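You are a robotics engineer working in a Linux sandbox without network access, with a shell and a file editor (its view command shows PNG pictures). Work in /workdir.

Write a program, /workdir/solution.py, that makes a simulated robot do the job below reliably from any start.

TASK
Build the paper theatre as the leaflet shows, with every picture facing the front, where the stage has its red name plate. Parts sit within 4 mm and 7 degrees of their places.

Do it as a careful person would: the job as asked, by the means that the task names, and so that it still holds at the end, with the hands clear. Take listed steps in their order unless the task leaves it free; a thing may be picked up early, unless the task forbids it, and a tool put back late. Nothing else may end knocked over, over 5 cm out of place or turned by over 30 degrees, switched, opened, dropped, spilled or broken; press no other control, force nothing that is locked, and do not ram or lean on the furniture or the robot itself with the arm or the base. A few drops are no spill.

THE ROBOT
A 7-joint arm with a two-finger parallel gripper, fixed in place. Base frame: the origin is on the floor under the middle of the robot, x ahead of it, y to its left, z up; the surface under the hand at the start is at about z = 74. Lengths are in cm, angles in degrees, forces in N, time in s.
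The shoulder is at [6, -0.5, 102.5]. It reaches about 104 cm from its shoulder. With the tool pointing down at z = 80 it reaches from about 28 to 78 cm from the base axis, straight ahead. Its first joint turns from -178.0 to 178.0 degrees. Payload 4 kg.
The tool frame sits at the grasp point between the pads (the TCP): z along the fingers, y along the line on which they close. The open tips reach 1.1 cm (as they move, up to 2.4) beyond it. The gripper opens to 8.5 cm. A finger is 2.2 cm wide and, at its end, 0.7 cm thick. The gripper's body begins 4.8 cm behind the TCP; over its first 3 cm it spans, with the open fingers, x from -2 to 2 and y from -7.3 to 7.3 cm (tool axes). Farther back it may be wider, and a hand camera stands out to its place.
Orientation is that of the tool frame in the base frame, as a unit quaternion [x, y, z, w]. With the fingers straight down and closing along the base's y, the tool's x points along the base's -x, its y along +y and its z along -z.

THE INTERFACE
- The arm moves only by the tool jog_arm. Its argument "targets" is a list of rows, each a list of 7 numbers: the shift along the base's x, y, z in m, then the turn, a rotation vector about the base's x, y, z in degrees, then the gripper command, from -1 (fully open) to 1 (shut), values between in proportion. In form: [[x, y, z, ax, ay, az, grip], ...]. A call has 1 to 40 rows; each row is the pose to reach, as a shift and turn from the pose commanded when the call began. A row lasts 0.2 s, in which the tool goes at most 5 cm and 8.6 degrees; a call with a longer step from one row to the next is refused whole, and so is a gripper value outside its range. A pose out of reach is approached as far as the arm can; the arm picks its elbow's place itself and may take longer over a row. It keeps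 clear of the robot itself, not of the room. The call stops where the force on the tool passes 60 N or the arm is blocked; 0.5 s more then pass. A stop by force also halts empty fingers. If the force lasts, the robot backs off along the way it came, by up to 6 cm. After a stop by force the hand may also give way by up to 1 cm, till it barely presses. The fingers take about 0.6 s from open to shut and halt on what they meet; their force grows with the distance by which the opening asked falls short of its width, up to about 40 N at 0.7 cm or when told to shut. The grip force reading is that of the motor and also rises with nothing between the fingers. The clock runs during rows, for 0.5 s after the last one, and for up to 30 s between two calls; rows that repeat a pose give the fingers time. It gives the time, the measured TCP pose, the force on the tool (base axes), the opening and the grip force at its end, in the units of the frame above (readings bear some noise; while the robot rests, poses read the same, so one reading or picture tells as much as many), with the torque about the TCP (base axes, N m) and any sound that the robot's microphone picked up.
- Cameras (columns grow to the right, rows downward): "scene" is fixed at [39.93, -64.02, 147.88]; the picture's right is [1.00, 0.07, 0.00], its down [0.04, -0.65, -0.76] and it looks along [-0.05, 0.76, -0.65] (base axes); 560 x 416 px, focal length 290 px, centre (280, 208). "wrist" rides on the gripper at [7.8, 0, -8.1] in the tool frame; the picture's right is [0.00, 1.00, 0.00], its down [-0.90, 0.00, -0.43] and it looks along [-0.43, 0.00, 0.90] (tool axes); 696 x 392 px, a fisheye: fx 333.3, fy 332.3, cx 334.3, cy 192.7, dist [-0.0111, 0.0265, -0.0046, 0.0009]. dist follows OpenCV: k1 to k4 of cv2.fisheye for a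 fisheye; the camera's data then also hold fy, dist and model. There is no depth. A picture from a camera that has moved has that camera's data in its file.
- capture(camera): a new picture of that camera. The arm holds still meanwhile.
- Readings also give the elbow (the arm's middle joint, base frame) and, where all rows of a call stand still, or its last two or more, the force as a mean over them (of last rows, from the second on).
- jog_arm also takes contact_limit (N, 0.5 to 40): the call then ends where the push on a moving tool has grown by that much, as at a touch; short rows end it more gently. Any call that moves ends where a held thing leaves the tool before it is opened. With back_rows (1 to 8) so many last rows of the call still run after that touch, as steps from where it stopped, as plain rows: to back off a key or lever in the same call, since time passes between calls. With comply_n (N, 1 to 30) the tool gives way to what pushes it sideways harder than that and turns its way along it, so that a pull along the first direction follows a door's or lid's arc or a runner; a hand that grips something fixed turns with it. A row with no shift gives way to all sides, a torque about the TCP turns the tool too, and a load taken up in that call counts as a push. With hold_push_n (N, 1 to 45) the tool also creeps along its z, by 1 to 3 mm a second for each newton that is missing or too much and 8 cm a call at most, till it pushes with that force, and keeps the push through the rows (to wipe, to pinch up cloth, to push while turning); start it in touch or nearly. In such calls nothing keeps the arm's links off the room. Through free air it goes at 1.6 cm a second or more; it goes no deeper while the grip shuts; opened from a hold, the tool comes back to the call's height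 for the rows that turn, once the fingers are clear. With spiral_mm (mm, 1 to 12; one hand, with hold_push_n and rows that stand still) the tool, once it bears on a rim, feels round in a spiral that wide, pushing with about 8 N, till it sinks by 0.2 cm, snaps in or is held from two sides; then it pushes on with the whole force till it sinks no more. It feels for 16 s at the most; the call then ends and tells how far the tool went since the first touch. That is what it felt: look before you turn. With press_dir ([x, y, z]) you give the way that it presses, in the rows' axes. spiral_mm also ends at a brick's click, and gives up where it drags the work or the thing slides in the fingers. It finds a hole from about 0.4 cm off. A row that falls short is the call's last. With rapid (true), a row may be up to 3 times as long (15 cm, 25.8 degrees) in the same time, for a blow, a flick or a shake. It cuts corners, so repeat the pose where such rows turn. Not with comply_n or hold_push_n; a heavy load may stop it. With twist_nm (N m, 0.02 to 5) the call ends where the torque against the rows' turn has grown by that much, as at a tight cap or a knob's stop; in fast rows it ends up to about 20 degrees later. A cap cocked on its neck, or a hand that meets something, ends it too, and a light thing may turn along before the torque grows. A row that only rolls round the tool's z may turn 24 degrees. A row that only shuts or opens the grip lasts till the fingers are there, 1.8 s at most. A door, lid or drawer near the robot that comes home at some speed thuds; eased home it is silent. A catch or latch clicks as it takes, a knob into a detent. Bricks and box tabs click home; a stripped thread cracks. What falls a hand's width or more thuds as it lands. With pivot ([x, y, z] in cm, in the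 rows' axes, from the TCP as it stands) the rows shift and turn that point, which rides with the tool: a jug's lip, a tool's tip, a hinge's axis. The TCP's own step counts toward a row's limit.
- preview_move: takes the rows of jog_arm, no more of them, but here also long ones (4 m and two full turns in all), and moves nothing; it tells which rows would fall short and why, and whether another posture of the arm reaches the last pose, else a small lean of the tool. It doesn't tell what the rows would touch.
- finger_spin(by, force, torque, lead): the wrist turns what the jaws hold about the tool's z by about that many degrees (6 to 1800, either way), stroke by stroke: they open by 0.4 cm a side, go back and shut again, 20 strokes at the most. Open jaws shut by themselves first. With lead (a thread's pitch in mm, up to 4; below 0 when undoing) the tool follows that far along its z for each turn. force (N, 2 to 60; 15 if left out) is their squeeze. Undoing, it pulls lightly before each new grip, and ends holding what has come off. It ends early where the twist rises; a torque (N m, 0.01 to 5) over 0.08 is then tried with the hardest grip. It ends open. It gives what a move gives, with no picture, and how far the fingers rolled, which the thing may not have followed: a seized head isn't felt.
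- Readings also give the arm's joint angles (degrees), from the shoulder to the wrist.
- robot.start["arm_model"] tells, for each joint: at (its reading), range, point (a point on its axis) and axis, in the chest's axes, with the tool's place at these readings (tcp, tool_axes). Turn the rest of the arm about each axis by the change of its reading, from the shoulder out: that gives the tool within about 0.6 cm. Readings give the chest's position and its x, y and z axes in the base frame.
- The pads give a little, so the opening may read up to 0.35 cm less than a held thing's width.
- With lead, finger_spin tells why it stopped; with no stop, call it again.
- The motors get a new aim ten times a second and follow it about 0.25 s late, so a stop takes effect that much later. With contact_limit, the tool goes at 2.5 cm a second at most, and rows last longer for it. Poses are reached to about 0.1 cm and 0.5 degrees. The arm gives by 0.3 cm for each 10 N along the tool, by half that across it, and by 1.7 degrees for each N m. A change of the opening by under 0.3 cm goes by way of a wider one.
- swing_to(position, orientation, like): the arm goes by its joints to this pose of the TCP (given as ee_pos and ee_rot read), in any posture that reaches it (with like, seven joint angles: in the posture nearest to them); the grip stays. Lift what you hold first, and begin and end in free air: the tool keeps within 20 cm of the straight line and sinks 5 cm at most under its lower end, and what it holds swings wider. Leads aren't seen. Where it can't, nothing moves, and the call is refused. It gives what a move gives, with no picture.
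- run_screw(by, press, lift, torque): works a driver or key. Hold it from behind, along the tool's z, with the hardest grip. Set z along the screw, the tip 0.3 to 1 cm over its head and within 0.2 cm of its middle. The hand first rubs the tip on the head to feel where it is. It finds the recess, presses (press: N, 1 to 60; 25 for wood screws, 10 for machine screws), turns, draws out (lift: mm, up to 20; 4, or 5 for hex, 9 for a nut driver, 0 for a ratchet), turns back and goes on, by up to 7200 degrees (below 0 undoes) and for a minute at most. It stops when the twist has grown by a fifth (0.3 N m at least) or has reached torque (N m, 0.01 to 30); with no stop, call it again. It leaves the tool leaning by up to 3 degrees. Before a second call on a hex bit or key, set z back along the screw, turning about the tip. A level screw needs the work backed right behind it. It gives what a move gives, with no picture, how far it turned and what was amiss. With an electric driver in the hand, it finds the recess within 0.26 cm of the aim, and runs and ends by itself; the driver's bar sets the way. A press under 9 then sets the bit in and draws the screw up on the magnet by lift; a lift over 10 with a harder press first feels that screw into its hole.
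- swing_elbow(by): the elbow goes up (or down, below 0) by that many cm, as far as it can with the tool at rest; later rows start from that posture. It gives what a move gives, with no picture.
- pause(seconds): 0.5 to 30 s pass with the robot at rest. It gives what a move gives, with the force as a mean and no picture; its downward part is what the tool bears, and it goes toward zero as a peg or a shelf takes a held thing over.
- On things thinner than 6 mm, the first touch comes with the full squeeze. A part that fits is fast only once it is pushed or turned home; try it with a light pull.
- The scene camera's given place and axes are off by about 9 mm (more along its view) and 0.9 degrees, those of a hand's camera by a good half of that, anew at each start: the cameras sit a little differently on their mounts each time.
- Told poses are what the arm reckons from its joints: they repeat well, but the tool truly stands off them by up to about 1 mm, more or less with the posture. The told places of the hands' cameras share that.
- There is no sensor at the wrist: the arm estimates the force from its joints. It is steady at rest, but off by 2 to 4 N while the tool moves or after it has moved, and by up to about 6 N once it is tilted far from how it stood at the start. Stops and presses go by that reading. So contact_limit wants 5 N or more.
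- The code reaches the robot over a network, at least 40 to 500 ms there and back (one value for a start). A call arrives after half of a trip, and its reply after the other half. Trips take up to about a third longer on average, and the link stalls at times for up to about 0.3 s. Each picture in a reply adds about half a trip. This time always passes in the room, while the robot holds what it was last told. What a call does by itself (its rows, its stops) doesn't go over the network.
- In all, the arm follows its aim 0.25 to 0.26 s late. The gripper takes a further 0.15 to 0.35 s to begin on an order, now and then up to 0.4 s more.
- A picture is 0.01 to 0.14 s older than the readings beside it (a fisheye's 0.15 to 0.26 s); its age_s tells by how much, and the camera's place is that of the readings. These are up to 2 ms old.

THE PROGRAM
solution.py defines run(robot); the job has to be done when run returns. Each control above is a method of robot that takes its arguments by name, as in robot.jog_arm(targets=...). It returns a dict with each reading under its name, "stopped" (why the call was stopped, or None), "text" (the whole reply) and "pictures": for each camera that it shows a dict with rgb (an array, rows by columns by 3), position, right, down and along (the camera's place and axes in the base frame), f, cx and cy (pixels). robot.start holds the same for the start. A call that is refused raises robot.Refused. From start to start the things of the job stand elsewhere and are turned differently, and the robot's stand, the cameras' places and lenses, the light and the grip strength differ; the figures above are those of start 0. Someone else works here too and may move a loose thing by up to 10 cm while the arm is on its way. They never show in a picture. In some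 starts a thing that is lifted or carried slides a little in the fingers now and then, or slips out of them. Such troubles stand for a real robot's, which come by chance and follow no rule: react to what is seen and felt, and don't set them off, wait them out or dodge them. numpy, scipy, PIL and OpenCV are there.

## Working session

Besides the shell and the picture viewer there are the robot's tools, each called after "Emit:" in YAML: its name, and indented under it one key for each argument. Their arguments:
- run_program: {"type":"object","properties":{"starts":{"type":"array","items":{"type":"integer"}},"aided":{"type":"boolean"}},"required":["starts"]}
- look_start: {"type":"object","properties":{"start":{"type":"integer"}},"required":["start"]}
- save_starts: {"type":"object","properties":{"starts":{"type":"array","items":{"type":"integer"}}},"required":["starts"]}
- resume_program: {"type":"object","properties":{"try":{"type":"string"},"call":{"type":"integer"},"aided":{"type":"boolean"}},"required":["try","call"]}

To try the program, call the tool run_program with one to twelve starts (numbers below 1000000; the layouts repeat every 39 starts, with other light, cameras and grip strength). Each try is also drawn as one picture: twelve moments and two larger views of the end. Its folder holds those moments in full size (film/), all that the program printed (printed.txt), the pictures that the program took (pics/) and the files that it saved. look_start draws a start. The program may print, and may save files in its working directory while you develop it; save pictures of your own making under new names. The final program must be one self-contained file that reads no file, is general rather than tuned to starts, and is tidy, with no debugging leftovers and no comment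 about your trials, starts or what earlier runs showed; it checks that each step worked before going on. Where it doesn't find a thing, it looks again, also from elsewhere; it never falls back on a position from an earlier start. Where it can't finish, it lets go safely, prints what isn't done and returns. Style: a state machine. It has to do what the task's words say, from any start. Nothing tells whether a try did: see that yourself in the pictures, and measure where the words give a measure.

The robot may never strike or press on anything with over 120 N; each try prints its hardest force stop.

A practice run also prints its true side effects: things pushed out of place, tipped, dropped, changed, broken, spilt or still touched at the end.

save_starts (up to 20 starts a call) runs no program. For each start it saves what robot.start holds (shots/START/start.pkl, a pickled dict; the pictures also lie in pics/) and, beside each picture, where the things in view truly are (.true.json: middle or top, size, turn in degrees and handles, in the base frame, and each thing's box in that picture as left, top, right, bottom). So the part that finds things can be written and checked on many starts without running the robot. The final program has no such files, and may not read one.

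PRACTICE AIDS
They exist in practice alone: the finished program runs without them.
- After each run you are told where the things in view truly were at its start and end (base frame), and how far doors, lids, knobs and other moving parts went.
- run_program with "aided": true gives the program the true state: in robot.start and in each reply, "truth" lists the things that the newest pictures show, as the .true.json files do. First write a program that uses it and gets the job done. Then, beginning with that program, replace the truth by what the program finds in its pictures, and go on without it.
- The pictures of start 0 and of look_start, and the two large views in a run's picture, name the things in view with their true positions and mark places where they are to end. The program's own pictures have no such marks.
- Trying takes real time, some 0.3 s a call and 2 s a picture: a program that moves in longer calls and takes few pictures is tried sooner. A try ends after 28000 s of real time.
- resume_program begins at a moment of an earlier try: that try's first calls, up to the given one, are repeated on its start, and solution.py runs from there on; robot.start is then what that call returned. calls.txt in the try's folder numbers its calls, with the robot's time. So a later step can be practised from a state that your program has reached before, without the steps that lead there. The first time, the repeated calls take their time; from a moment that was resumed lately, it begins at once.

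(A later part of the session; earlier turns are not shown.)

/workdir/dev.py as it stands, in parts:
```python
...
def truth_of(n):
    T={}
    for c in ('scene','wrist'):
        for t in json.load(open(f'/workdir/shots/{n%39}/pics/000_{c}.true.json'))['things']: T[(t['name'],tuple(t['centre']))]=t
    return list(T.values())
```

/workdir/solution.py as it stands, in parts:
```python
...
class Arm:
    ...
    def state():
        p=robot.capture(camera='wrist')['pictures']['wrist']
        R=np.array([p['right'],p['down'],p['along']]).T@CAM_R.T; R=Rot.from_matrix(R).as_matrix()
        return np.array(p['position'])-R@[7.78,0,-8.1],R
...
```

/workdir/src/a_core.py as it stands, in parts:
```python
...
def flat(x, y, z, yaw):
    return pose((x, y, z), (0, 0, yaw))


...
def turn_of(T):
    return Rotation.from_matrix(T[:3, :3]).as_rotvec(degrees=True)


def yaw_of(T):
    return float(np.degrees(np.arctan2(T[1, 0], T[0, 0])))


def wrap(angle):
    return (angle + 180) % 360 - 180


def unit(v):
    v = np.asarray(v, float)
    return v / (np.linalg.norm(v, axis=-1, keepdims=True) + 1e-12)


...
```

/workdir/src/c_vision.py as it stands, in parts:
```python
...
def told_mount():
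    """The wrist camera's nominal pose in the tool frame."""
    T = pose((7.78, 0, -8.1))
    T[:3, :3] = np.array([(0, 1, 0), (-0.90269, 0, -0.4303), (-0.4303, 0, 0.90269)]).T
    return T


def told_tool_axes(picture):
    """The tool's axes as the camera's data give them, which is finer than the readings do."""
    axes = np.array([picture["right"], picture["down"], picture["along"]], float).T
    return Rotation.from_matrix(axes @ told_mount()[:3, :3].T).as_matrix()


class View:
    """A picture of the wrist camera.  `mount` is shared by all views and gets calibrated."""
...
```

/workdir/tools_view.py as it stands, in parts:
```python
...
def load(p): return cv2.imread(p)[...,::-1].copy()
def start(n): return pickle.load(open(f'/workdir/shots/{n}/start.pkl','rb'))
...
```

```bash
cd /workdir && cat src/c_vision.py dev.py explib.py tools_view.py
```

```text
# ------------------------------------------------------------------ seeing


def told_mount():
    """The wrist camera's nominal pose in the tool frame."""
    T = pose((7.78, 0, -8.1))
    T[:3, :3] = np.array([(0, 1, 0), (-0.90269, 0, -0.4303), (-0.4303, 0, 0.90269)]).T
    return T


def told_tool_axes(picture):
    """The tool's axes as the camera's data give them, which is finer than the readings do."""
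    axes = np.array([picture["right"], picture["down"], picture["along"]], float).T
    return Rotation.from_matrix(axes @ told_mount()[:3, :3].T).as_matrix()


class View:
    """A picture of the wrist camera.  `mount` is shared by all views and gets calibrated."""

    def __init__(self, picture, tool, opening, mount):
        self.lens, self.tool, self.mount = picture, tool, mount
        rgb = picture["rgb"].astype(np.float32)
        self.rgb = rgb * (200 / max(np.percentile(rgb.max(2), 85), 30))
        self.hand = [(block, tool @ block.place) for block in
                     (box(*ranges) for ranges in hand_blocks(opening, with_wrist=False))]

    @property
    def camera(self):
        return self.tool @ self.mount

    def project(self, points, camera=None):
        p = at(inv(self.camera if camera is None else camera), points)
        radius = np.hypot(p[..., 0], p[..., 1]) + 1e-9
        angle = np.minimum(np.arctan2(radius, p[..., 2]), 1.5)
        bent = angle * np.polyval([*np.asarray(self.lens["dist"])[::-1], 1], angle ** 2) / radius
        return np.stack([self.lens["f"] * bent * p[..., 0] + self.lens["cx"],
                         self.lens["fy"] * bent * p[..., 1] + self.lens["cy"]], -1)

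    def shows(self, points, solids=(), margin=0.08):
        """Which of these points are in the picture and hidden by neither the hand nor the solids."""
        uv = self.project(points)
        rows, columns = self.rgb.shape[:2]
        seen = (uv > 4).all(1) & (uv < (columns - 5, rows - 5)).all(1)
        seen &= np.hypot(uv[:, 0] - self.lens["cx"], uv[:, 1] - self.lens["cy"]) < 1.04 * self.lens["f"]
        eye = self.camera[:3, 3]
        for group, gap in ((self.hand, 0.25), (solids, margin)):
            for solid, T in group:
                if seen.any():
                    back = inv(T)
                    seen[seen] = ~solid.blocks(at(back, eye), at(back, points[seen]), gap)
        return seen

    def colours(self, points):
        return bilinear(self.rgb, self.project(points))


class Trace:
    """The model edges that one view shows, and how strong an edge the picture has beside each."""

    STEP = 0.5

    def __init__(self, view, edges, T, solids, reach):
        placed = shifted(T, edges)
        sight = unit(view.camera[:3, 3] - placed[:, 0])
        facing = np.maximum((sight * placed[:, 2]).sum(1), (sight * placed[:, 3]).sum(1)) > 0.12
        keep = facing & (np.abs((sight * placed[:, 1]).sum(1)) < 0.96)
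        keep[keep] = view.shows(placed[keep, 0], solids)
        self.view, self.edges, placed = view, edges[keep], placed[keep]
        self.uv = view.project(placed[:, 0])
        along = unit(view.project(placed[:, 0] + 0.01 * placed[:, 1]) - self.uv)
        self.normal = along[:, ::-1] * (-1, 1)
        pad = 8
        offsets = np.arange(-round(reach / self.STEP) - pad, round(reach / self.STEP) + pad + 1) * self.STEP
        spots = self.uv[:, None] + offsets[:, None] * self.normal[:, None]
        profile = sum(bilinear(view.rgb, spots + k * along[:, None]) for k in (-1.5, -0.5, 0.5, 1.5)) / 4
        steps = np.linalg.norm(gaussian_filter1d(profile, 1.4, axis=1, order=1), axis=2)
        grooves = 3 * np.maximum(gaussian_filter1d(profile.mean(2), 3.0, axis=1, order=2), 0)
        self.strength = np.where(self.edges[:, 4, :1] > 0, grooves, steps)[:, pad:-pad]
        self.offsets = offsets[pad:-pad]

    def peaks(self):
        """For each sample: how far off the picture's edge lies (pixels), and how clear it is (0 to 1)."""
        s = self.strength
        crest = (s[:, 1:-1] >= s[:, :-2]) & (s[:, 1:-1] > s[:, 2:])
        nearness = np.exp(-0.5 * (self.offsets[1:-1] / self.offsets[-1]) ** 2 * 2)
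        best = (np.sqrt(s[:, 1:-1]) * crest * nearness).argmax(1)
        row = np.arange(len(s))
        a, b, c = s[row, best], s[row, best + 1], s[row, best + 2]
        offset = self.offsets[best + 1] + np.clip(0.5 * (a - c) / np.minimum(a - 2 * b + c, -1e-6), -1, 1) * self.STEP
        return offset, crest[row, best] * b ** 2 / (b ** 2 + 3.0 ** 2)

    def slide(self, T, camera=None):
        """How far each sample moves across its edge if the thing stood at T (pixels)."""
        return ((self.view.project(at(T, self.edges[:, 0]), camera) - self.uv) * self.normal).sum(1)


def nudged(T, change):
    return T @ pose(change[:3], change[3:])


def robust_step(jacobian, offset, clarity, spread, drift, scale):
    """The change that best explains the offsets, and its covariance.  `spread` is what is
    expected of each unknown beforehand (0 keeps it fixed) and `drift` how far it has gone."""
    free = spread > 0
    J, prior = jacobian[:, free], 1 / spread[free] ** 2
    change = np.zeros(J.shape[1])
    for width in scale * np.array([2, 1.5, 1, 1, 1]):
        weight = clarity / (1 + ((offset - J @ change) / width) ** 2) ** 2 / 1.0
        information = J.T @ (J * weight[:, None]) + np.diag(prior)
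        change = np.linalg.solve(information, J.T @ (weight * offset) - prior * drift[free])
    full, doubt = np.zeros(len(spread)), np.zeros(len(spread))
    full[free], doubt[free] = change, np.sqrt(np.diag(np.linalg.inv(information)))
    return full, doubt


class Fit:
    """A pose found in pictures: `match` is the share of the edges in view that agree with it."""

    def __init__(self, T, match=0.0, count=0, doubt=None):
        self.pose, self.match, self.count = T, match, count
        self.doubt = np.full(6, np.inf) if doubt is None else doubt


FLAT = (1.0, 1.0, 0, 0, 0, 3.0)


def seek(edges, T, views, solids, shift, turn):
    """The pose, within this shift and turn on the table, at which most edges meet the picture's."""
    about = lambda x, y, yaw: pose(T[:3, 3] + (x, y, 0)) @ pose(turn=(0, 0, yaw)) @ pose(-T[:3, 3]) @ T
    pixel = min(np.linalg.norm(view.camera[:3, 3] - T[:3, 3]) for view in views) / views[0].lens["f"]
    size = np.linalg.norm(edges[:, 0], axis=1).max()
    cell = max(1.5 * pixel, shift / 10)
    grid = np.stack(np.meshgrid(*(np.linspace(-span, span, 2 * int(np.ceil(span / step)) + 1) for span, step in
                                  ((shift, cell), (shift, cell), (turn, np.degrees(1.4 * cell / size))))), -1)
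    grid = grid.reshape(-1, 3).astype(np.float32)
    total = np.zeros(len(grid), np.float32)
    for view in views:
        trace = Trace(view, edges[::1 + len(edges) // 900], T, solids, 1.3 * (shift + size * np.radians(turn)) / pixel)
        if not len(trace.uv):
            continue
        score = trace.strength / (trace.strength + 5.0)
        score = maximum_filter1d(score - uniform_filter1d(score, 21, axis=1), int(2 * cell / pixel) | 1, axis=1)
        slopes = np.array([trace.slide(about(*step)) / 0.05 for step in 0.05 * np.eye(3)], np.float32)
        index = np.clip(grid @ slopes / Trace.STEP + score.shape[1] / 2, 0, score.shape[1] - 1).astype(np.int32)
        total += score[np.arange(len(score)), index].sum(1)
    return about(*grid[total.argmax()])


def fit(edges, T, views, solids, spread=FLAT, reaches=(5, 3, 2)):
    """Brings the model's edges onto the pictures', starting from the pose T.
    `solids` is a function that gives what may hide them while the thing stands at a pose."""
    spread, drift, doubt = np.array(spread, float), np.zeros(6), None
    for reach in reaches:
        traces = [Trace(view, edges, T, solids(T), reach) for view in views]
        traces = [trace for trace in traces if len(trace.uv)]
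        if sum(len(trace.uv) for trace in traces) < 8:
            return Fit(T)
        offset, clarity = np.concatenate([trace.peaks() for trace in traces], 1)
        jacobian = np.array([np.concatenate([trace.slide(nudged(T, step)) for trace in traces]) / 0.02
                             for step in 0.02 * np.eye(6)]).T
        change, doubt = robust_step(jacobian, offset, clarity, spread, drift, reach / 2.2)
        T, drift = nudged(T, change), drift + change
    agree = clarity * (np.abs(offset - jacobian @ change) < 1.0)
    return Fit(T, agree.mean(), len(agree), doubt)


def calibrate(mount, edges, T, views, solids):
    """Adjusts the camera's mount, in place, till all views agree on the thing's pose, and gives that."""
    spread, drift = np.array([*FLAT, 1.0, 1.0, 1.0, 0.6, 0.6, 0.6]), np.zeros(12)
    for reach in (8, 6, 4, 3, 2, 2):
        traces = [Trace(view, edges, T, solids(T), reach) for view in views]
        offset, clarity = np.concatenate([trace.peaks() for trace in traces], 1)
        jacobian = np.array([np.concatenate([trace.slide(nudged(T, step[:6]), nudged(trace.view.camera, step[6:]))
                                             for trace in traces]) / 0.02 for step in 0.02 * np.eye(12)]).T
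        change, doubt = robust_step(jacobian, offset, clarity, spread, drift, reach / 2.2)
        T, drift = nudged(T, change[:6]), drift + change
        mount[:] = nudged(mount, change[6:])
    agree = clarity * (np.abs(offset - jacobian @ change) < 1.0)
    return Fit(T, agree.mean(), len(agree), doubt[:6])


class Plan:
    """A view laid flat on a level plane round the foot of the camera, for coarse searches."""

    SCALE = 2.5
    HALF = 62.0

    def __init__(self, view, z, solids=()):
        self.corner = view.camera[:2, 3] - self.HALF
        steps = np.arange(0, 2 * self.HALF, 1 / self.SCALE)
        points = np.stack([*np.meshgrid(self.corner[0] + steps, self.corner[1] + steps),
                           np.full((len(steps),) * 2, z)], -1)
        self.rgb = bilinear(cv2.GaussianBlur(view.rgb, (0, 0), 0.8), view.project(points)) + 4
        coarse = points[::2, ::2]
        seen = view.shows(coarse.reshape(-1, 3), solids).reshape(coarse.shape[:2])
        self.seen = cv2.resize(seen.astype(np.float32), self.rgb.shape[1::-1], interpolation=cv2.INTER_NEAREST)

    def rectangles(self, feature, size, band, count):
        """Places (score, x, y, yaw) where the feature steps down across all of a rectangle's outline."""
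        reach = int((np.hypot(*size) / 2 + band) * self.SCALE) + 1
        x, y = np.meshgrid(*[np.arange(-reach, reach + 1) / self.SCALE] * 2)
        feature = feature.astype(np.float32) * self.seen
        mean = lambda image, kernel: cv2.filter2D(image, -1, kernel / kernel.sum(), borderType=cv2.BORDER_CONSTANT)
        best, best_yaw = np.zeros_like(feature), np.zeros_like(feature)
        for yaw in np.arange(0, 180, 4.0):
            c, s = np.cos(np.radians(yaw)), np.sin(np.radians(yaw))
            gap = np.maximum(np.abs(c * x + s * y) - size[0] / 2, np.abs(c * y - s * x) - size[1] / 2)
            inner, outer = (np.clip((band / 2 - np.abs(gap + side * band / 2)) * self.SCALE + 0.5, 0, 1)
                            .astype(np.float32) for side in (1, -1))
            share = [np.maximum(mean(self.seen, kernel), 1e-3) for kernel in (inner, outer)]
            score = (mean(feature, inner) / share[0] - mean(feature, outer) / share[1])
            score *= np.clip(np.minimum(*share) * 2 - 0.8, 0, 1)
            best_yaw[score > best] = yaw
            best = np.maximum(best, score)
        found = []
        for _ in range(count):
            row, column = np.unravel_index(best.argmax(), best.shape)
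            if best[row, column] <= 0:
                break
            found.append((best[row, column], *(self.corner + np.array([column, row]) / self.SCALE), best_yaw[row, column]))
            cv2.circle(best, (int(column), int(row)), int(3 * self.SCALE), 0, -1)
        return found

    def woodiness(self):
        """High on the yellow wood of stage and boards, low on the table."""
        yellow = np.log(self.rgb[..., :2].mean(2) / self.rgb[..., 2])
        bright = (self.seen > 0) & (self.rgb.mean(2) > 100)
        table = np.percentile(yellow[bright], 20) if bright.any() else 0
        return np.clip((yellow - table) / 0.3, 0, 1) * np.clip(self.rgb[..., 0] / 60 - 0.8, 0, 1)

    def darkness(self):
        """High on narrow things that are darker than what lies round them."""
        red = np.log(self.rgb.mean(2))
        round_about = cv2.morphologyEx(red, cv2.MORPH_CLOSE, cv2.getStructuringElement(cv2.MORPH_ELLIPSE, (13, 13)))
        return np.clip(round_about - red, 0, 0.9)
import glob, time, json, os
for _f in sorted(glob.glob('/workdir/src/[a-y]_*.py')): exec(compile(open(_f).read(),_f,'exec'))
from tools_view import *
np.set_printoptions(precision=3,suppress=True,linewidth=200)
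def view_of(p,state,mount):
    T=pose(state['ee_pos']); T[:3,:3]=told_tool_axes(p); return View(p,T,state['width'],mount)
def draw(view,items,s=2):
    im=up(np.clip(view.rgb,0,255).astype(np.uint8),s)
    for edges,T,solids in items:
        tr=Trace(view,edges,T,solids,2)
        if not len(tr.uv): continue
        o,c=tr.peaks()
        for uv,oo,cc in zip(tr.uv,o,c):
            cv2.circle(im,tuple(int(round(x)) for x in (uv+.5)*s-.5),1,(0,255,0) if abs(oo)<1 and cc>.4 else (255,0,255),-1)
    return im
def truth_of(n):
    T={}
    for c in ('scene','wrist'):
        for t in json.load(open(f'/workdir/shots/{n%39}/pics/000_{c}.true.json'))['things']: T[(t['name'],tuple(t['centre']))]=t
    return list(T.values())
import numpy as np, pickle
from scipy.spatial.transform import Rotation as Rot, Slerp
CAM_P=np.array([7.8,0,-8.1]); 
CAM_R=np.array([[0,1,0],[-0.9028,0,-0.4301],[-0.4301,0,0.9028]]).T
def down(yaw):
    return Rot.from_euler('z',yaw,degrees=True).as_matrix()@np.diag([-1.,1,-1])
class Arm:
    def __init__(s,robot):
        s.r=robot; s.last=robot.start; s.p=np.array(s.last['ee_pos'],float); s.R=Rot.from_quat(s.last['ee_rot']).as_matrix(); s.g=-1; s.log=[]
    def go(s,p,R=None,g=None,step=4.5,astep=8,hold=0,**kw):
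        p=np.array(p,float); R=s.R if R is None else R; g=s.g if g is None else g
        d=p-s.p; rv=Rot.from_matrix(R@s.R.T).as_rotvec(degrees=True)
        n=int(max(1,np.ceil(np.linalg.norm(d)/step),np.ceil(np.linalg.norm(rv)/astep)))
        rows=[[*(d*k/n/100),*(rv*k/n),g] for k in range(1,n+1)]
        rows+=[rows[-1]]*hold
        s.last=s.r.jog_arm(targets=[[float(x) for x in r] for r in rows],**kw); s.p=p; s.R=R; s.g=g
        e=np.array(s.last['ee_pos'])-p
        if s.last['stopped'] or np.linalg.norm(e)>0.3:
            print('go',p,s.last['text'])
            s.p=np.array(s.last['ee_pos'],float); s.R=Rot.from_quat(s.last['ee_rot']).as_matrix()
        return s.last
    def cam_to(s,c,along,dn):
        a=np.array(along,float); a/=np.linalg.norm(a); d=np.array(dn,float); d-=a*(a@d); d/=np.linalg.norm(d)
        Rc=np.array([np.cross(d,a),d,a]).T
        R=Rc@CAM_R.T
        return s.go(np.array(c)-R@CAM_P,R)
    def shot(s,tag=''):
        r=s.r.capture(camera='wrist'); r['tag']=tag; s.log.append(r); return r
    def dump(s,name='log.pkl'):
        pickle.dump(s.log,open(name,'wb'))
import pickle, cv2, numpy as np, sys
def mont(ims, cols):
    h=max(i.shape[0] for i in ims); w=max(i.shape[1] for i in ims)
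    rows=(len(ims)+cols-1)//cols
    M=np.zeros((rows*h,cols*w,3),np.uint8)
    for k,i in enumerate(ims):
        M[(k//cols)*h:(k//cols)*h+i.shape[0],(k%cols)*w:(k%cols)*w+i.shape[1]]=i
    return M
def up(i,s): return cv2.resize(i,None,fx=s,fy=s,interpolation=cv2.INTER_CUBIC)
def save(p,i): cv2.imwrite(p,i[...,::-1])
def load(p): return cv2.imread(p)[...,::-1].copy()
def start(n): return pickle.load(open(f'/workdir/shots/{n}/start.pkl','rb'))
def grid(im,ur,vr,s,full=False):
    im=im.copy()
    for u in range(int(np.ceil(ur[0])),int(ur[1])+1):
        x=int(round((u-ur[0])*s)); cv2.line(im,(x,0),(x,8),(0,0,255),1); cv2.putText(im,str(u),(x-6,22),0,0.4,(0,0,255),1)
        for v in range(int(np.ceil(vr[0])),int(vr[1])+1):
            if full: cv2.circle(im,(x,int(round((vr[1]-v)*s))),1,(0,0,255),-1)
    for v in range(int(np.ceil(vr[0])),int(vr[1])+1):
        y=int(round((vr[1]-v)*s)); cv2.line(im,(0,y),(8,y),(0,0,255),1); cv2.putText(im,str(v),(10,y+4),0,0.4,(0,0,255),1)
    return im
```

View /workdir/start0/pics/000_scene.png

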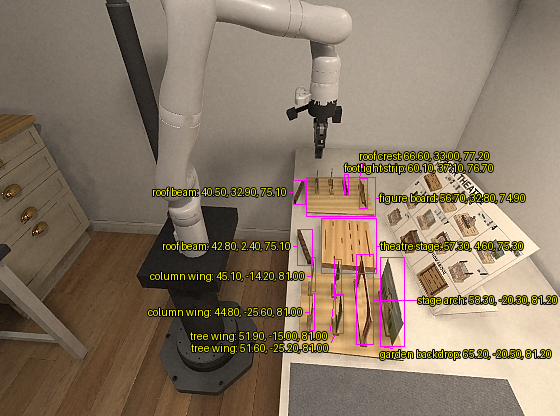

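```bash
cd /workdir && cat ex1.py t1.py t_cal.py; ls runs/*; python3 -c "
import json
d=json.load(open('shots/0/pics/000_scene.true.json'))
for t in d['things']: print(t)
print({k:v for k,v in d.items() if k!='things'})
import pickle
s=pickle.load(open('shots/0/start.pkl','rb'))
print(s['arm_model']); print(s.keys())
"
```

```text
def run(robot):
    A=Arm(robot)
    def state():
        p=robot.capture(camera='wrist')['pictures']['wrist']
        R=np.array([p['right'],p['down'],p['along']]).T@CAM_R.T; R=Rot.from_matrix(R).as_matrix()
        return np.array(p['position'])-R@[7.78,0,-8.1],R
    def rep(tag,goal,Rg):
        c,R=state(); e=np.array(A.last['ee_pos'])
        print(f'{tag:10s} ee',(e-goal).round(2),'cam',(c-goal).round(3),'rot',Rot.from_matrix(R@Rg.T).as_rotvec(degrees=True).round(2),'tab',(e+R[:,2]*12-goal-Rg[:,2]*12).round(3),A.last['ft_force'],A.last['clock'])
        return e,R
    for goal,yaw in (([55,5,98],-92),([64,20,100],-250)):
        goal=np.array(goal,float); Rg=down(yaw)
        A.go(goal+[-3,-10,8],down(yaw+60 if yaw>-200 else -170),g=1); A.go(goal+[0,0,8],Rg); A.go(goal,Rg,step=3); rep('arrive',goal,Rg)
        A.last=robot.pause(seconds=0.5); rep('pause',goal,Rg)
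        A.last=robot.pause(seconds=2); e,R=rep('pause2',goal,Rg)
        for k in range(3):
            A.go(A.p+goal-e,Rg@R.T@A.R,hold=1); e,R=rep('corr',goal,Rg)
        for k in range(3):
            goal=goal-[0,0,0.8]; A.go(A.p-[0,0,0.8],step=0.2); rep('down',goal,Rg)
        for k in range(3):
            goal=goal+[0.03,0,0]; A.go(A.p+[0.03,0,0],hold=1); rep('x+',goal,Rg)
        for k in range(2):
            goal=goal+[0,0.05,0]; A.go(A.p+[0,0.05,0],hold=1); rep('y+',goal,Rg)
from dev import *
L=pickle.load(open('runs/006_start0/log.pkl','rb'))
mount=pose((-0.88,0.195,0.07))@told_mount()@pose(turn=(-0.03,0.05,0.15))
V=[view_of(r['pictures']['wrist'],r['state'],mount) for r in L[:-1]]
W=World(); W.stage.put(flat(57.27,4.56,74,-92.4)); W.boards[FIGURES].put(flat(56.7,32.8,74,-89)); W.boards[SCENERY].put(flat(55.1,-20.2,74,-92))
def solids(th):
    def f(T):
        th.put(T); return W.solids()
    return f
for th in (W.stage,*W.boards.values()):
    t=time.time(); f=fit(W.edges(th),th.pose,V[:9],solids(th)); print(th.name,f.pose[:3,3],yaw_of(f.pose),f.match,f.count,f.doubt,time.time()-t); th.put(f.pose)
ims=[]
for i in (4,17):
    im=draw(V[i],[(W.edges(th),th.pose,W.solids()) for th in (W.stage,*W.boards.values())],1.5)
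    for b,T in V[i].hand:
        e=b.edges(0.15); P=at(V[i].tool,e[:,0])
        for uv in V[i].project(P): cv2.circle(im,tuple(int(round(x)) for x in (uv+.5)*1.5-.5),0,(0,255,255),-1)
    ims.append(im)
save('v/a.png',mont(ims,2))
import sys; sys.path.insert(0,'src')
from a_core import *
from tools_view import *
from scipy.optimize import least_squares
np.set_printoptions(precision=3,suppress=True,linewidth=200)
MOUNT=pose((7.78,0,-8.1)); a=np.arcsin(0.4303)
MOUNT[:3,:3]=np.array([[0,1,0],[-np.cos(a),0,-np.sin(a)],[-np.sin(a),0,np.cos(a)]]).T
class V:
    def __init__(s,r,mode):
        p=r['pictures']['wrist']; s.p=p; s.img=p['rgb'].astype(np.float32)
        T=np.eye(4); T[:3,:3]=Rotation.from_matrix(np.array([p['right'],p['down'],p['along']]).T).as_matrix(); T[:3,3]=p['position']
        s.tool=T@inv(MOUNT); s.off=s.tool[:3,3]-r['state']['ee_pos']
        if mode=='ee': s.tool[:3,3]=r['state']['ee_pos']
    def pix(s,Y):
        p=s.p; r=np.hypot(Y[...,0],Y[...,1])+1e-12; th=np.arctan2(r,Y[...,2]); k=p['dist']; t2=th*th
        td=th*(1+t2*(k[0]+t2*(k[1]+t2*(k[2]+t2*k[3]))))
        return np.stack([p['f']*td*Y[...,0]/r+p['cx'],p['fy']*td*Y[...,1]/r+p['cy']],-1)
    def proj(s,X,M): return s.pix(at(inv(s.tool@M),X))
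SL=[(0,7,12.4),(-7.2,4.2,3.5),(0,4.2,2.7),(7.2,4.2,3.5),(-7.2,1.4,3.5),(-2.6,1.4,2.7),(2.6,1.4,2.7),(7.2,1.4,3.5),(0,-1.6,2.7),(-8.2,-4.4,2.6),(8.2,-4.4,2.6),(0,-7.2,9.3)]
def samples():
    P=[];T=[];K=[]
    for j,(x,y,l) in enumerate(SL):
        for u in np.arange(-l/2+.5,l/2-.45,.4): P.append((x+u,y,-0.12));T.append((1,0,0));K.append(j)
    for j,s in enumerate((-1,1)):
        for u in np.arange(-10,10.1,.4): P.append((u,s*8.4,0));T.append((1,0,0));K.append(20+j)
        for u in np.arange(-8,8.1,.4): P.append((s*10.4,u,0));T.append((0,1,0));K.append(22+j)
    return np.array(P,float),np.array(T,float),np.array(K)
P,T,K=samples()
def measure(v,S,M,L):
    X=at(S,P); p=v.proj(X,M); t=unit(v.proj(at(S,P+T*.01),M)-p); n=np.stack([-t[:,1],t[:,0]],1)
    o=np.arange(-L-3,L+3.01,.5)
    prof=sum(bilinear(v.img,p[:,None]+o[None,:,None]*n[:,None]+k*t[:,None]) for k in (-1.5,-.5,.5,1.5))/4
    from scipy.ndimage import gaussian_filter1d as g
    G=np.linalg.norm(g(prof,1.4,axis=1,order=1),axis=2); Rg=g(prof.mean(2),3,axis=1,order=2)*4
    G=np.where((K<20)[:,None],Rg,G); G[:,:6]=0;G[:,-6:]=0
    i=G.argmax(1).clip(1,len(o)-2); a,b,c=[G[np.arange(len(i)),i+k] for k in (-1,0,1)]
    d=o[i]+.25*(a-c)/np.minimum(a-2*b+c,-1e-6)
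    ok=(p[:,0]>10)&(p[:,0]<660)&(p[:,1]>4)&(p[:,1]<388)&((p[:,1]<228)|((abs(p[:,0]-330)<105)))&(b>1.5)&(i>6)&(i<len(o)-7)
    return ok,p+n*d[:,None],n
L=pickle.load(open('runs/006_start0/log.pkl','rb'))
for mode in ('cam','ee'):
    Vs=[V(r,mode) for r in L[:13]]
    if mode=='cam': print(np.array([v.off for v in Vs]).T)
    x=np.zeros(10); x[6:]=[57.3,4.6,76.6,-92]; x[:3]=[-0.6,0.3,0]
    un=lambda x:(flat(*x[6:]),pose(x[:3])@MOUNT@pose(turn=x[3:6]))
    for it,Lw in enumerate((14,14,8,5,3,3,3,3)):
        if it==6: print(x)
        S,M=un(x); ms=[measure(v,S,M,Lw) for v in Vs]
        def res(x,split=False):
            S,M=un(x); r=[((v.proj(at(S,P[ok]),M)-q[ok])*n[ok]).sum(1) for v,(ok,q,n) in zip(Vs,ms)]
            return r if split else np.concatenate(r+[np.ones(100)*(x[8]-76.6)*(30 if it<6 else 0)])
        x=least_squares(res,x,loss='cauchy',f_scale=Lw/6).x
    print(mode,x,np.median(abs(res(x))))
    for r,(ok,q,n) in zip(res(x,True),ms):
        print(np.array([np.median(r[K[ok]==k]) if (K[ok]==k).sum()>2 else 0 for k in (0,1,2,3,4,5,6,7,8,9,10,11,20,21,22,23)]).round(2))
runs/002_start1:
pics

runs/004_start0:
calls.txt
film
film.png
log.pkl
pics
printed.txt
solution.py

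runs/005_start0:
calls.txt
film
film.png
log.pkl
pics
printed.txt
solution.py

runs/006_start0:
calls.txt
film
film.png
log.pkl
pics
printed.txt
solution.py

runs/007_start0:
calls.txt
film
film.png
log.pkl
pics
printed.txt
solution.py

runs/008_start0:
calls.txt
film
film.png
log.pkl
pics
printed.txt
solution.py

runs/009_start0:
calls.txt
film
film.png
pics
printed.txt
solution.py
{'name': 'theatre stage', 'centre': [57.3, 4.6, 75.3], 'size': [20.8, 16.8, 2.6], 'yaw': -92.0, 'tilt': 0, 'foot_top_z': [74.0, 76.6], 'box': [321, 218, 376, 273]}
{'name': 'fountain figure', 'centre': [48.1, 33.7, 78.2], 'size': [4.1, 0.2, 6.9], 'yaw': -89.0, 'tilt': 0, 'foot_top_z': [74.8, 81.7]}
{'name': 'armchair figure', 'centre': [48.0, 40.1, 78.0], 'size': [4.1, 0.2, 6.4], 'yaw': -89.0, 'tilt': 0, 'foot_top_z': [74.8, 81.2]}
{'name': 'flower urn figure', 'centre': [54.1, 33.8, 78.0], 'size': [3.6, 0.2, 6.3], 'yaw': -89.0, 'tilt': 0, 'foot_top_z': [74.8, 81.1]}
{'name': 'dancer figure', 'centre': [54.0, 40.2, 78.7], 'size': [3.6, 0.2, 7.8], 'yaw': -89.0, 'tilt': 0, 'foot_top_z': [74.8, 82.6]}
{'name': 'footlight strip', 'centre': [60.1, 37.1, 76.7], 'size': [13.2, 0.2, 3.8], 'yaw': -89.0, 'tilt': 0, 'foot_top_z': [74.8, 78.5], 'box': [344, 174, 348, 195]}
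{'name': 'garden backdrop', 'centre': [65.2, -20.5, 81.2], 'size': [19.0, 0.2, 12.8], 'yaw': -92.0, 'tilt': 1, 'foot_top_z': [74.8, 87.5], 'box': [380, 257, 404, 346]}
{'name': 'tree wing', 'centre': [51.9, -15.0, 81.0], 'size': [5.2, 0.2, 12.4], 'yaw': -92.0, 'tilt': 0, 'foot_top_z': [74.8, 87.1], 'box': [334, 259, 341, 295]}
{'name': 'tree wing', 'centre': [51.6, -25.2, 81.0], 'size': [5.2, 0.2, 12.4], 'yaw': -92.0, 'tilt': 0, 'foot_top_z': [74.8, 87.1], 'box': [335, 294, 343, 333]}
{'name': 'column wing', 'centre': [45.1, -14.2, 81.0], 'size': [4.0, 0.2, 12.4], 'yaw': -92.0, 'tilt': 0, 'foot_top_z': [74.8, 87.1], 'box': [311, 257, 315, 291]}
{'name': 'column wing', 'centre': [44.8, -25.6, 81.0], 'size': [4.0, 0.2, 12.4], 'yaw': -92.0, 'tilt': 0, 'foot_top_z': [74.8, 87.1], 'box': [309, 293, 314, 330]}
{'name': 'stage arch', 'centre': [58.3, -20.3, 81.2], 'size': [19.6, 0.2, 12.8], 'yaw': -92.0, 'tilt': 2, 'foot_top_z': [74.8, 87.5], 'box': [356, 254, 373, 344]}
{'name': 'roof beam', 'centre': [40.5, 32.9, 75.1], 'size': [1.2, 14.2, 2.2], 'yaw': -13.0, 'tilt': 0, 'foot_top_z': [74.0, 76.2], 'box': [293, 180, 305, 204]}
{'name': 'roof beam', 'centre': [42.8, 2.4, 75.1], 'size': [1.2, 14.2, 2.2], 'yaw': 16.0, 'tilt': 0, 'foot_top_z': [74.0, 76.2], 'box': [297, 229, 312, 265]}
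{'name': 'roof crest', 'centre': [66.6, 33.0, 77.2], 'size': [18.8, 0.2, 4.8], 'yaw': -89.0, 'tilt': 0, 'foot_top_z': [74.8, 79.6], 'box': [359, 178, 367, 208]}
{'name': 'figure board', 'centre': [56.7, 32.8, 74.9], 'size': [24.0, 26.0, 1.9], 'yaw': -89.0, 'tilt': 0, 'foot_top_z': [74.0, 75.9], 'box': [306, 177, 375, 216]}
{'time_s': 0.0}
{'at': [-4.03, 17.2, -31.36, 84.96, 8.98, 80.33, 152.32], 'range': [[-175.0, 175.0], [-126.0, 126.0], [-175.0, 175.0], [2.0, 145.0], [-175.0, 175.0], [-117.0, 117.0], [-175.0, 175.0]], 'point': [[6.0, 0.0, -12.84], [5.96, -0.54, 0.0], [12.12, -1.61, 20.1], [18.05, -1.48, 40.29], [35.96, 8.64, 36.9], [45.2, 13.51, 35.12], [45.2, 13.53, 18.38]], 'axis': [[0.0, 0.0, 1.0], [0.0702, 0.9975, 0.0], [-0.2949, 0.0208, -0.9553], [-0.436, 0.8867, 0.1539], [-0.8729, -0.4583, 0.1676], [-0.4648, 0.8854, 0.0001], [-0.0003, -0.0002, 1.0]], 'slides': [False, False, False, False, False, False, False], 'tcp': [45.2, 13.53, 4.17], 'tool_axes': [[-1.0, -0.0003, -0.0003], [-0.0003, 1.0, 0.0003], [0.0003, 0.0002, -1.0]]}
dict_keys(['stopped', 'text', 'clock', 'ee_pos', 'ee_rot', 'ft_force', 'moment', 'width', 'grip_force', 'joint angles', 'elbow', 'chest position', 'chest axes', 'pictures', 'arm_model'])
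```

```bash
cd /workdir && cat > t2.py <<'E'
from dev import *
names=set()
for n in range(39):
    T=truth_of(n); s=start(n)
    g=lambda k:[t for t in T if k in t['name']]
    names|={t['name'] for t in T}
    f=lambda t:'(%3.0f,%3.0f,%4.0f)'%(t['centre'][0],t['centre'][1],t['yaw'])
    print(n,'ee',np.round(s['ee_pos']).astype(int),'S',*map(f,g('theatre stage')),'F',*map(f,g('figure board')),'C',*map(f,g('scenery')),'B',*[f(t)+('%.1f'%t['centre'][2]) for t in g('beam')],'L',*map(f,g('leaf')))
print(names)
E
python3 t2.py
```

```text
0 ee [ 45  14 107] S ( 57,  5, -92) F ( 57, 33, -89) C B ( 40, 33, -13)75.1 ( 43,  2,  16)75.1 L
1 ee [ 45   9 110] S ( 64, 15, -92) F C ( 60,-11, -89) B ( 58, 34, -90)75.9 ( 51, 18,   8)75.1 L
2 ee [ 52 -15  99] S ( 54,  0,  95) F C ( 56,-26, -90) B ( 42, 36,-166)75.6 ( 72, 34, -22)74.6 L
3 ee [ 45   9 103] S ( 62,  5,  89) F ( 63, 30, -91) C B ( 46, 16,-173)75.1 ( 59, 21, -91)75.9 L
4 ee [ 37  28 100] S ( 58, 14,-159) F ( 61, 40, -90) C B ( 50, 32, -79)75.9 ( 59, 61,  64)75.1 L
5 ee [ 45 -29 101] S ( 46,-11,  79) F C ( 51,-36, -90) B ( 79, 14,  -2)75.1 ( 64,-11,-175)75.1 L
6 ee [ 40  18 106] S ( 58, -1, -95) F ( 56, 25, -90) C B ( 66, 50,  59)75.1 ( 42,  5,  29)75.1 L
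7 ee [ 46  27 104] S ( 60, 19, -88) F ( 55, 46, -82) C B ( 52, 41, -82)75.9 ( 47, 36, -69)75.9 L
8 ee [54  3 99] S ( 68,  3, -90) F C ( 66,-21, -90) B ( 55, 11,  12)75.1 ( 80, 34, 175)75.1 L
9 ee [ 52 -15 102] S ( 51, 17,   5) F C ( 49, -9, -85) B ( 51, 37, -64)75.9 ( 56, 52,  12)75.9 L
10 ee [ 19  33 110] S ( 60, 20,-163) F C B ( 46, 44, 178)74.6 ( 62, 46, 178)75.9 L
11 ee [ 42  26 100] S ( 54,  4, -95) F ( 55, 31, -85) C B ( 53, 19, -75)75.9 ( 83, 38,  36)75.1 L
12 ee [ 40  27 100] S ( 64, -0, -90) F ( 62, 26, -91) C B ( 63, 36,   8)75.9 ( 46, 18,   1)75.1 L
13 ee [ 48 -16 107] S ( 52, -0, -19) F C ( 55,-26, -90) B ( 70, 28,-179)75.1 ( 47, 20,  95)75.9 L
14 ee [ 46 -26 101] S ( 55, -0, -88) F C ( 51,-26, -91) B ( 49, 47,  41)75.1 ( 35, -9, 174)75.1 L
15 ee [ 45  10 105] S ( 62,  4,   4) F ( 62, 32, -89) C B ( 47, 24,  -1)75.1 ( 62, 18, -63)74.6 L
16 ee [ 34  31 102] S ( 58,  4, -90) F ( 54, 34, -90) C B ( 70,  4,-167)75.1 ( 44,  1, -22)75.1 L
17 ee [ 35  25 106] S ( 70,  9, -89) F C B ( 54, 46, 166)75.9 ( 66, 23, -94)75.9 L
18 ee [ 51 -14 106] S ( 54,  9, -89) F C ( 51,-16, -91) B ( 48, 30, -91)75.9 ( 36, 24,-161)75.1 L
19 ee [ 22  36 103] S ( 58, 13, 166) F ( 56, 40, -90) C B ( 78, 44, -55)75.1 ( 40, 30,-174)75.1 L
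20 ee [ 44 -13 107] S ( 62, 20,   1) F C ( 61, -5, -89) B ( 47, 44,  18)75.7 ( 68, 43, -14)75.9 L
21 ee [ 47  28 105] S ( 61, 15, -95) F ( 55, 44, -87) C B ( 52, 38, -87)75.9 ( 43, 29, 151)75.7 L
22 ee [ 53  13 100] S ( 61,  1,-175) F ( 62, 28, -90) C B ( 58, 22, -90)75.9 ( 58, 18, -90)75.9 L
23 ee [ 45  17 108] S ( 64,  9, -83) F ( 62, 36, -94) C B ( 47, 24,   0)75.1 ( 59, 28,  77)75.9 L
24 ee [ 54  -6 100] S ( 53, 14, -92) F C ( 54,-10, -90) B ( 64, 56,  93)75.1 ( 44, 52, 175)75.8 L
25 ee [ 53 -13 100] S ( 56, -1, -90) F C ( 57,-26, -88) B ( 45, 19, 117)75.9 ( 47, 11,-118)74.6 L
26 ee [ 53   1 103] S ( 61, 14, -90) F C ( 61,-11, -90) B ( 58, 35, -93)75.9 ( 58, 30, -93)75.9 L
27 ee [ 44  15 103] S ( 58, -1, -89) F ( 56, 31, -90) C B ( 46,  9,  -4)75.1 ( 53, 21, -90)75.9 L
28 ee [ 46   0 105] S ( 37, 23, -45) F C ( 62, 11, -45) B ( 31, 69,  30)75.1 ( 53, 30,  82)75.1 L
29 ee [ 46   5 109] S ( 54,  4, -88) F C B ( 46, 29, -93)75.9 ( 38, 13,-150)75.1 L ( 78, -1, -95)
30 ee [ 42  27 105] S ( 62, 10, -85) F ( 61, 35, -91) C B ( 45, 42, 173)75.1 ( 68, 37, 174)75.9 L
31 ee [ 44  14 103] S ( 51, 10, -84) F ( 58, 37, -91) C B ( 41, 41,-171)75.1 ( 67,  7,  -2)75.1 L
32 ee [ 45  -8 104] S ( 63, 10,   9) F C ( 62,-15, -91) B ( 56, 35,-100)75.9 ( 55, 30,-100)75.9 L
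33 ee [34 31 99] S ( 54,  5, 164) F ( 54, 31, -91) C B ( 49, 43,-176)75.9 ( 50, 22, -91)75.9 L
34 ee [ 48 -25 102] S ( 53,  4, -90) F C ( 50,-20, -86) B ( 48, 27, -79)75.9 ( 38, 10, 153)75.1 L
35 ee [ 47   1 107] S ( 53,  5, -96) F C B ( 44, 26, -91)75.9 ( 38, 15,-179)75.6 L ( 77,  1, -93)
36 ee [ 42  17 109] S ( 50,  8,   0) F ( 50, 35, -87) C B ( 76, 49,-114)75.1 ( 47, 24, -87)75.9 L
37 ee [ 45  18 103] S ( 59, 15, -88) F ( 55, 45, -91) C B ( 44, 14,  30)75.1 ( 52, 35, -91)75.9 L
38 ee [ 45  -7 107] S ( 54,  9, -87) F C ( 51,-16, -90) B ( 38, 14,-158)75.1 ( 64, 36,-179)75.9 L
{'armchair figure', 'stage arch', 'figure board', 'leaflet', 'flower urn figure', 'dancer figure', 'roof beam', 'fountain figure', 'column wing', 'roof crest', 'scenery board', 'theatre stage', 'garden backdrop', 'tree wing', 'footlight strip'}
```

```bash
cd /workdir && cat > src/d_arm.py <<'E'


# ------------------------------------------------------------------ the arm

DOWN = pose(turn=(0, 180, 0))
SHOULDER = np.array([5.96, -0.54, 102.48])
WRIST_BACK = 30.95
UPPER_ARM, FOREARM = 42.07, 31.44


def tool_pose(place, yaw, lean=(0, 0)):
    """The tool pointing down, turned by yaw, with its tip then swung toward the level vector `lean`."""
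    return pose(place, (lean[1], -lean[0], 0)) @ pose(turn=(0, 0, yaw)) @ DOWN


def lean_and_yaw(T):
    level = T[:2, 2]
    lean = unit(level) * np.degrees(np.arctan2(np.linalg.norm(level), -T[2, 2]))
    return lean, yaw_of(pose(turn=(-lean[1], lean[0], 0)) @ T @ DOWN)


def wrist_of(T):
    """The wrist's place as seen from the shoulder."""
    return T[:3, 3] - WRIST_BACK * T[:3, 2] - SHOULDER


def bearing(T):
    x, y, _ = wrist_of(T)
    return float(np.degrees(np.arctan2(y, x)))


class Arm:
    """Moves the tool between poses and keeps the last readings."""

    def __init__(self, robot):
        self.robot, self.reading = robot, robot.start
        self.aim = self.pose
        self.grip = -1.0
        self.mount = told_mount()
        self.heard = ""

    @property
    def pose(self):
        T = pose(self.reading["ee_pos"])
        T[:3, :3] = Rotation.from_quat(self.reading["ee_rot"]).as_matrix()
        return T

    @property
    def width(self):
        return self.reading["width"]

    def look(self):
        picture = self.robot.capture(camera="wrist")["pictures"]["wrist"]
        tool = self.pose
        tool[:3, :3] = told_tool_axes(picture)
        return View(picture, tool, self.width, self.mount)

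    def path(self, goals, step, turn_step):
        """Poses on the way through the goals, rolling the way round that the last joint allows."""
        poses, here, roll = [], self.aim, self.reading["joint angles"][6]
        for goal in goals:
            (lean, yaw), (new_lean, new_yaw) = lean_and_yaw(here), lean_and_yaw(goal)
            swing = wrap(bearing(goal) - bearing(here))
            turn = wrap(new_yaw - yaw)
            if abs(turn) > 25:
                turn = wrap(roll + turn - swing) - roll + swing
            roll += turn - swing
            count = int(np.ceil(max(np.linalg.norm(goal[:3, 3] - here[:3, 3]) / step, 1e-3,
                                    np.hypot(turn, np.linalg.norm(new_lean - lean)) / turn_step)))
            poses += [tool_pose(here[:3, 3] + share * (goal[:3, 3] - here[:3, 3]), yaw + share * turn,
                                lean + share * (new_lean - lean)) for share in np.arange(1, count + 1) / count]
            here = goal
        return poses

    def rows(self, poses):
        return [[*map(float, (T[:3, 3] - self.aim[:3, 3]) / 100), *map(float, turn_of(T @ inv(self.aim))), self.grip]
                for T in poses]

    def move(self, *goals, opening=None, step=4.5, turn_step=8.0, **options):
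        """Goes through the goals and tells whether the tool got to the last one."""
        if opening is not None:
            self.grip = float(np.clip(1 - 2 * opening / FULL_OPENING, -1, 1))
        poses = self.path(goals or [self.aim], step, turn_step)
        while poses:
            part, poses = poses[:38], poses[38:]
            self.reading = self.robot.jog_arm(targets=self.rows(part), **options)
            self.aim = part[-1]
            if self.reading["stopped"] or "out of reach" in self.reading["text"]:
                self.aim = self.pose
                return False
        return True
E
cat > z_dev.py <<'E'


# ---- development only
import pickle as _pickle, time as _time
class Logged:
    def __init__(s, robot):
        s.r = robot; s.start = robot.start; s.Refused = robot.Refused; s.log = []; s.state = robot.start; s.n = 0; s.tag = ''
        s.truth = robot.start.get('truth')
    def __getattr__(s, name):
        f = getattr(s.r, name)
        def call(**kw):
            s.n += 1
            r = f(**kw)
            if r.get('truth') and name == 'capture': s.truth = r['truth']
            if name == 'capture':
                s.log.append(dict(n=s.n, tag=s.tag, pictures=r['pictures'], truth=r.get('truth'), state={k: v for k, v in s.state.items() if k not in ('pictures', 'text')}))
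            elif name != 'preview_move':
                s.state = r
            return r
        return call
    def dump(s):
        _pickle.dump(s.log, open('log.pkl', 'wb'))
E
cat > ex2.py <<'E'
def camera_pose(eye, yaw, lean):
    T = tool_pose((0,0,0), yaw, lean)
    T[:3,3] = np.array(eye) - T[:3,:3] @ told_mount()[:3,3]
    return T
def run(robot):
    R = Logged(robot); A = Arm(R); known = {}
    def shot(tag):
        R.tag = tag; A.look()
        for t in R.truth or []: known[t['name'] + (str(round(t['centre'][0]/4))+str(round(t['centre'][1]/4)) if 'beam' in t['name'] else '')] = t
    print(robot.start['joint angles'], lean_and_yaw(A.pose), bearing(A.pose))
    up = A.aim.copy(); up[2,3] = 112
    A.move(up, opening=0)
    for az in (-28, 3, 34, 60):
        d = np.array([np.cos(np.radians(az)), np.sin(np.radians(az))])
        T = camera_pose([*(SHOULDER[:2] + 52*d), 126], az-180, 22*d)
        ok = A.move(T); print(az, ok, A.reading['joint angles'], np.round(A.pose[:3,3]-T[:3,3],2)); shot('survey')
    L = known.get('leaflet')
    if L:
        print(L)
        F = flat(*L['centre'], L['yaw'])
        d = F[:2,1]
        T = camera_pose(at(F,(0,-27,24)), L['yaw']+90-180, 72*d)
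        T2 = camera_pose(at(F,(0,-24,27)), L['yaw']+90+1e-3, 15*d)
        if abs(wrap(lean_and_yaw(T2)[1]-bearing(T2)))>12 or 1:
            r = R.preview_move(targets=A.rows(A.path([T], 20, 30))); print({k:v for k,v in r.items() if k!='pictures'})
        mid = camera_pose([45,0,126],-180,(30,0))
        print(A.move(mid, T), A.reading['joint angles']); shot('leaflet')
    R.dump()
E
cat > build.sh <<'E'
#!/bin/bash
# usage: build.sh [extra files]  -> solution.py
cd /workdir && cat src/[a-y]_*.py "$@" > solution.py && python3 -m py_compile solution.py
E
chmod +x build.sh && ./build.sh z_dev.py ex2.py && python3 - <<'E'
from dev import *
T=tool_pose((1,2,3),-100,(20,5)); print(T,lean_and_yaw(T)); print(tool_pose((0,0,0),0))
E
```

```text
[[ 0.148  0.928  0.342  1.   ]
 [ 0.978 -0.188  0.085  2.   ]
 [ 0.143  0.322 -0.936  3.   ]
 [ 0.     0.     0.     1.   ]] (array([20.,  5.]), -100.0)
[[-1.  0.  0.  0.]
 [ 0.  1.  0.  0.]
 [-0.  0. -1.  0.]
 [ 0.  0.  0.  1.]]
```

Emit:
run_program:
  starts: [1,10]
  aided: true

```text
start 1: the program ran to its end; ended at 17 s after 9 calls; force stops 0; side effects: none; picture: runs/010_start1/film.png
truly, at the start (base frame, cm): theatre stage middle [63.5, 14.6, 75.3], turned -92.0 degrees; fountain figure middle [52.5, 41.0, 78.2], turned -90.0 degrees; armchair figure middle [52.5, 47.4, 78.0], turned -90.0 degrees; flower urn figure middle [58.5, 41.1, 78.0], turned -90.0 degrees; dancer figure middle [58.5, 47.4, 78.7], turned -90.0 degrees; footlight strip middle [64.5, 44.2, 76.7], turned -90.0 degrees; garden backdrop middle [70.3, -10.9, 81.2], turned -89.0 degrees; tree wing middle [56.7, -6.1, 81.0], turned -89.0 degrees; tree wing middle [57.0, -16.3, 81.0], turned -89.0 degrees; column wing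 middle [49.9, -5.6, 81.0], turned -89.0 degrees; column wing middle [50.2, -17.0, 81.0], turned -89.0 degrees; stage arch middle [63.4, -11.0, 81.2], turned -89.0 degrees; roof beam middle [57.5, 34.5, 75.9], turned -90.0 degrees; roof beam middle [51.4, 18.0, 75.1], turned 8.0 degrees; roof crest middle [71.0, 40.0, 77.2], turned -90.0 degrees; scenery board middle [60.2, -11.1, 74.9], turned -89.0 degrees
truly, at the end (base frame, cm): theatre stage middle [63.5, 14.6, 75.3], turned -92.0 degrees; fountain figure middle [52.5, 41.0, 78.2], turned -90.0 degrees; armchair figure middle [52.5, 47.4, 78.0], turned -90.0 degrees; flower urn figure middle [58.5, 41.1, 78.0], turned -90.0 degrees; dancer figure middle [58.5, 47.4, 78.7], turned -90.0 degrees; footlight strip middle [64.5, 44.2, 76.7], turned -90.0 degrees; garden backdrop middle [70.3, -10.9, 81.2], turned -89.0 degrees; tree wing middle [56.7, -6.1, 81.0], turned -89.0 degrees; tree wing middle [57.0, -16.3, 81.0], turned -89.0 degrees; column wing middle [49.9, -5.6, 81.0], turned -89.0 degrees; column wing middle [50.2, -17.0, 81.0], turned -89.0 degrees; stage arch middle [63.4, -11.0, 81.2], turned -89.0 degrees; roof beam middle [57.5, 34.5, 75.9], turned -90.0 degrees; roof beam middle [51.4, 18.0, 75.1], turned 8.0 degrees; roof crest middle [71.0, 40.0, 77.2], turned -90.0 degrees
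[-31.9, 24.9, -69.7, 82.2, 23.3, 88.8, 143.7] (array([0., 0.]), 0.11459152082900123) 14.108682404030265
-28 True [-52.6, 8.5, -27.8, 82.3, 4.9, 68.2, -3.1] [-0.   -0.1  -0.08]
3 True [-30.2, 9.3, -39.2, 82.5, 8.4, 68.5, -5.9] [-0.01  0.02 -0.03]
34 True [-9.6, 11.3, -53.3, 82.5, 12.8, 69.3, -9.9] [-0.03  0.02  0.  ]
60 True [10.4, 13.5, -63.1, 82.6, 17.1, 70.1, -13.4] [-0.05 -0.02  0.01]

start 10: the program ran to its end; ended at 14 s after 9 calls; force stops 0; side effects: none; picture: runs/010_start10/film.png
truly, at the start (base frame, cm): theatre stage middle [60.2, 19.9, 75.3], turned -163.0 degrees; fountain figure middle [52.3, 48.4, 78.2], turned -88.0 degrees; armchair figure middle [52.0, 54.8, 78.0], turned -88.0 degrees; flower urn figure middle [58.2, 48.6, 78.0], turned -88.0 degrees; dancer figure middle [58.0, 55.0, 78.7], turned -88.0 degrees; footlight strip middle [64.1, 52.0, 76.7], turned -88.0 degrees; garden backdrop middle [69.2, -4.8, 81.2], turned -89.0 degrees; tree wing middle [55.7, 0.2, 81.0], turned -89.0 degrees; tree wing middle [55.8, -10.0, 81.0], turned -89.0 degrees; column wing middle [48.9, 0.8, 81.0], turned -90.0 degrees; column wing middle [49.0, -10.6, 81.0], turned -89.0 degrees; stage arch middle [62.3, -4.8, 81.2], turned -89.0 degrees; roof beam middle [46.2, 43.7, 74.6], turned 178.0 degrees; roof beam middle [61.6, 45.8, 75.9], turned 178.0 degrees; roof crest middle [70.8, 48.0, 77.2], turned -88.0 degrees
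truly, at the end (base frame, cm): theatre stage middle [60.2, 19.9, 75.3], turned -163.0 degrees; fountain figure middle [52.3, 48.4, 78.2], turned -88.0 degrees; armchair figure middle [52.0, 54.8, 78.0], turned -88.0 degrees; flower urn figure middle [58.2, 48.6, 78.0], turned -88.0 degrees; dancer figure middle [58.0, 55.0, 78.7], turned -88.0 degrees; footlight strip middle [64.1, 52.0, 76.7], turned -88.0 degrees; garden backdrop middle [69.2, -4.8, 81.2], turned -89.0 degrees; tree wing middle [55.7, 0.2, 81.0], turned -89.0 degrees; tree wing middle [55.8, -10.0, 81.0], turned -89.0 degrees; column wing middle [48.9, 0.8, 81.0], turned -90.0 degrees; column wing middle [49.0, -10.6, 81.0], turned -89.0 degrees; stage arch middle [62.3, -4.8, 81.2], turned -89.0 degrees; roof beam middle [46.2, 43.7, 74.6], turned 178.0 degrees; roof beam middle [61.6, 45.8, 75.9], turned 178.0 degrees; roof crest middle [70.8, 48.0, 77.2], turned -88.0 degrees
[68.5, 5.2, -0.1, 91.7, 0.0, 83.0, 111.4] (array([0., 0.]), 0.11459152082900123) 69.12905272891953
-28 True [10.2, 7.7, 46.6, 84.2, -8.9, 68.7, 8.5] [ 0.02 -0.06  0.07]
3 True [31.5, 6.8, 34.8, 84.2, -6.4, 68.5, 6.3] [ 0.06 -0.07  0.  ]
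34 True [48.0, 5.9, 16.8, 84.3, -2.4, 68.2, 2.7] [-0.02 -0.02  0.  ]
60 True [61.4, 5.7, 2.4, 84.5, -0.6, 67.8, 1.1] [-0.   -0.06 -0.04]
```

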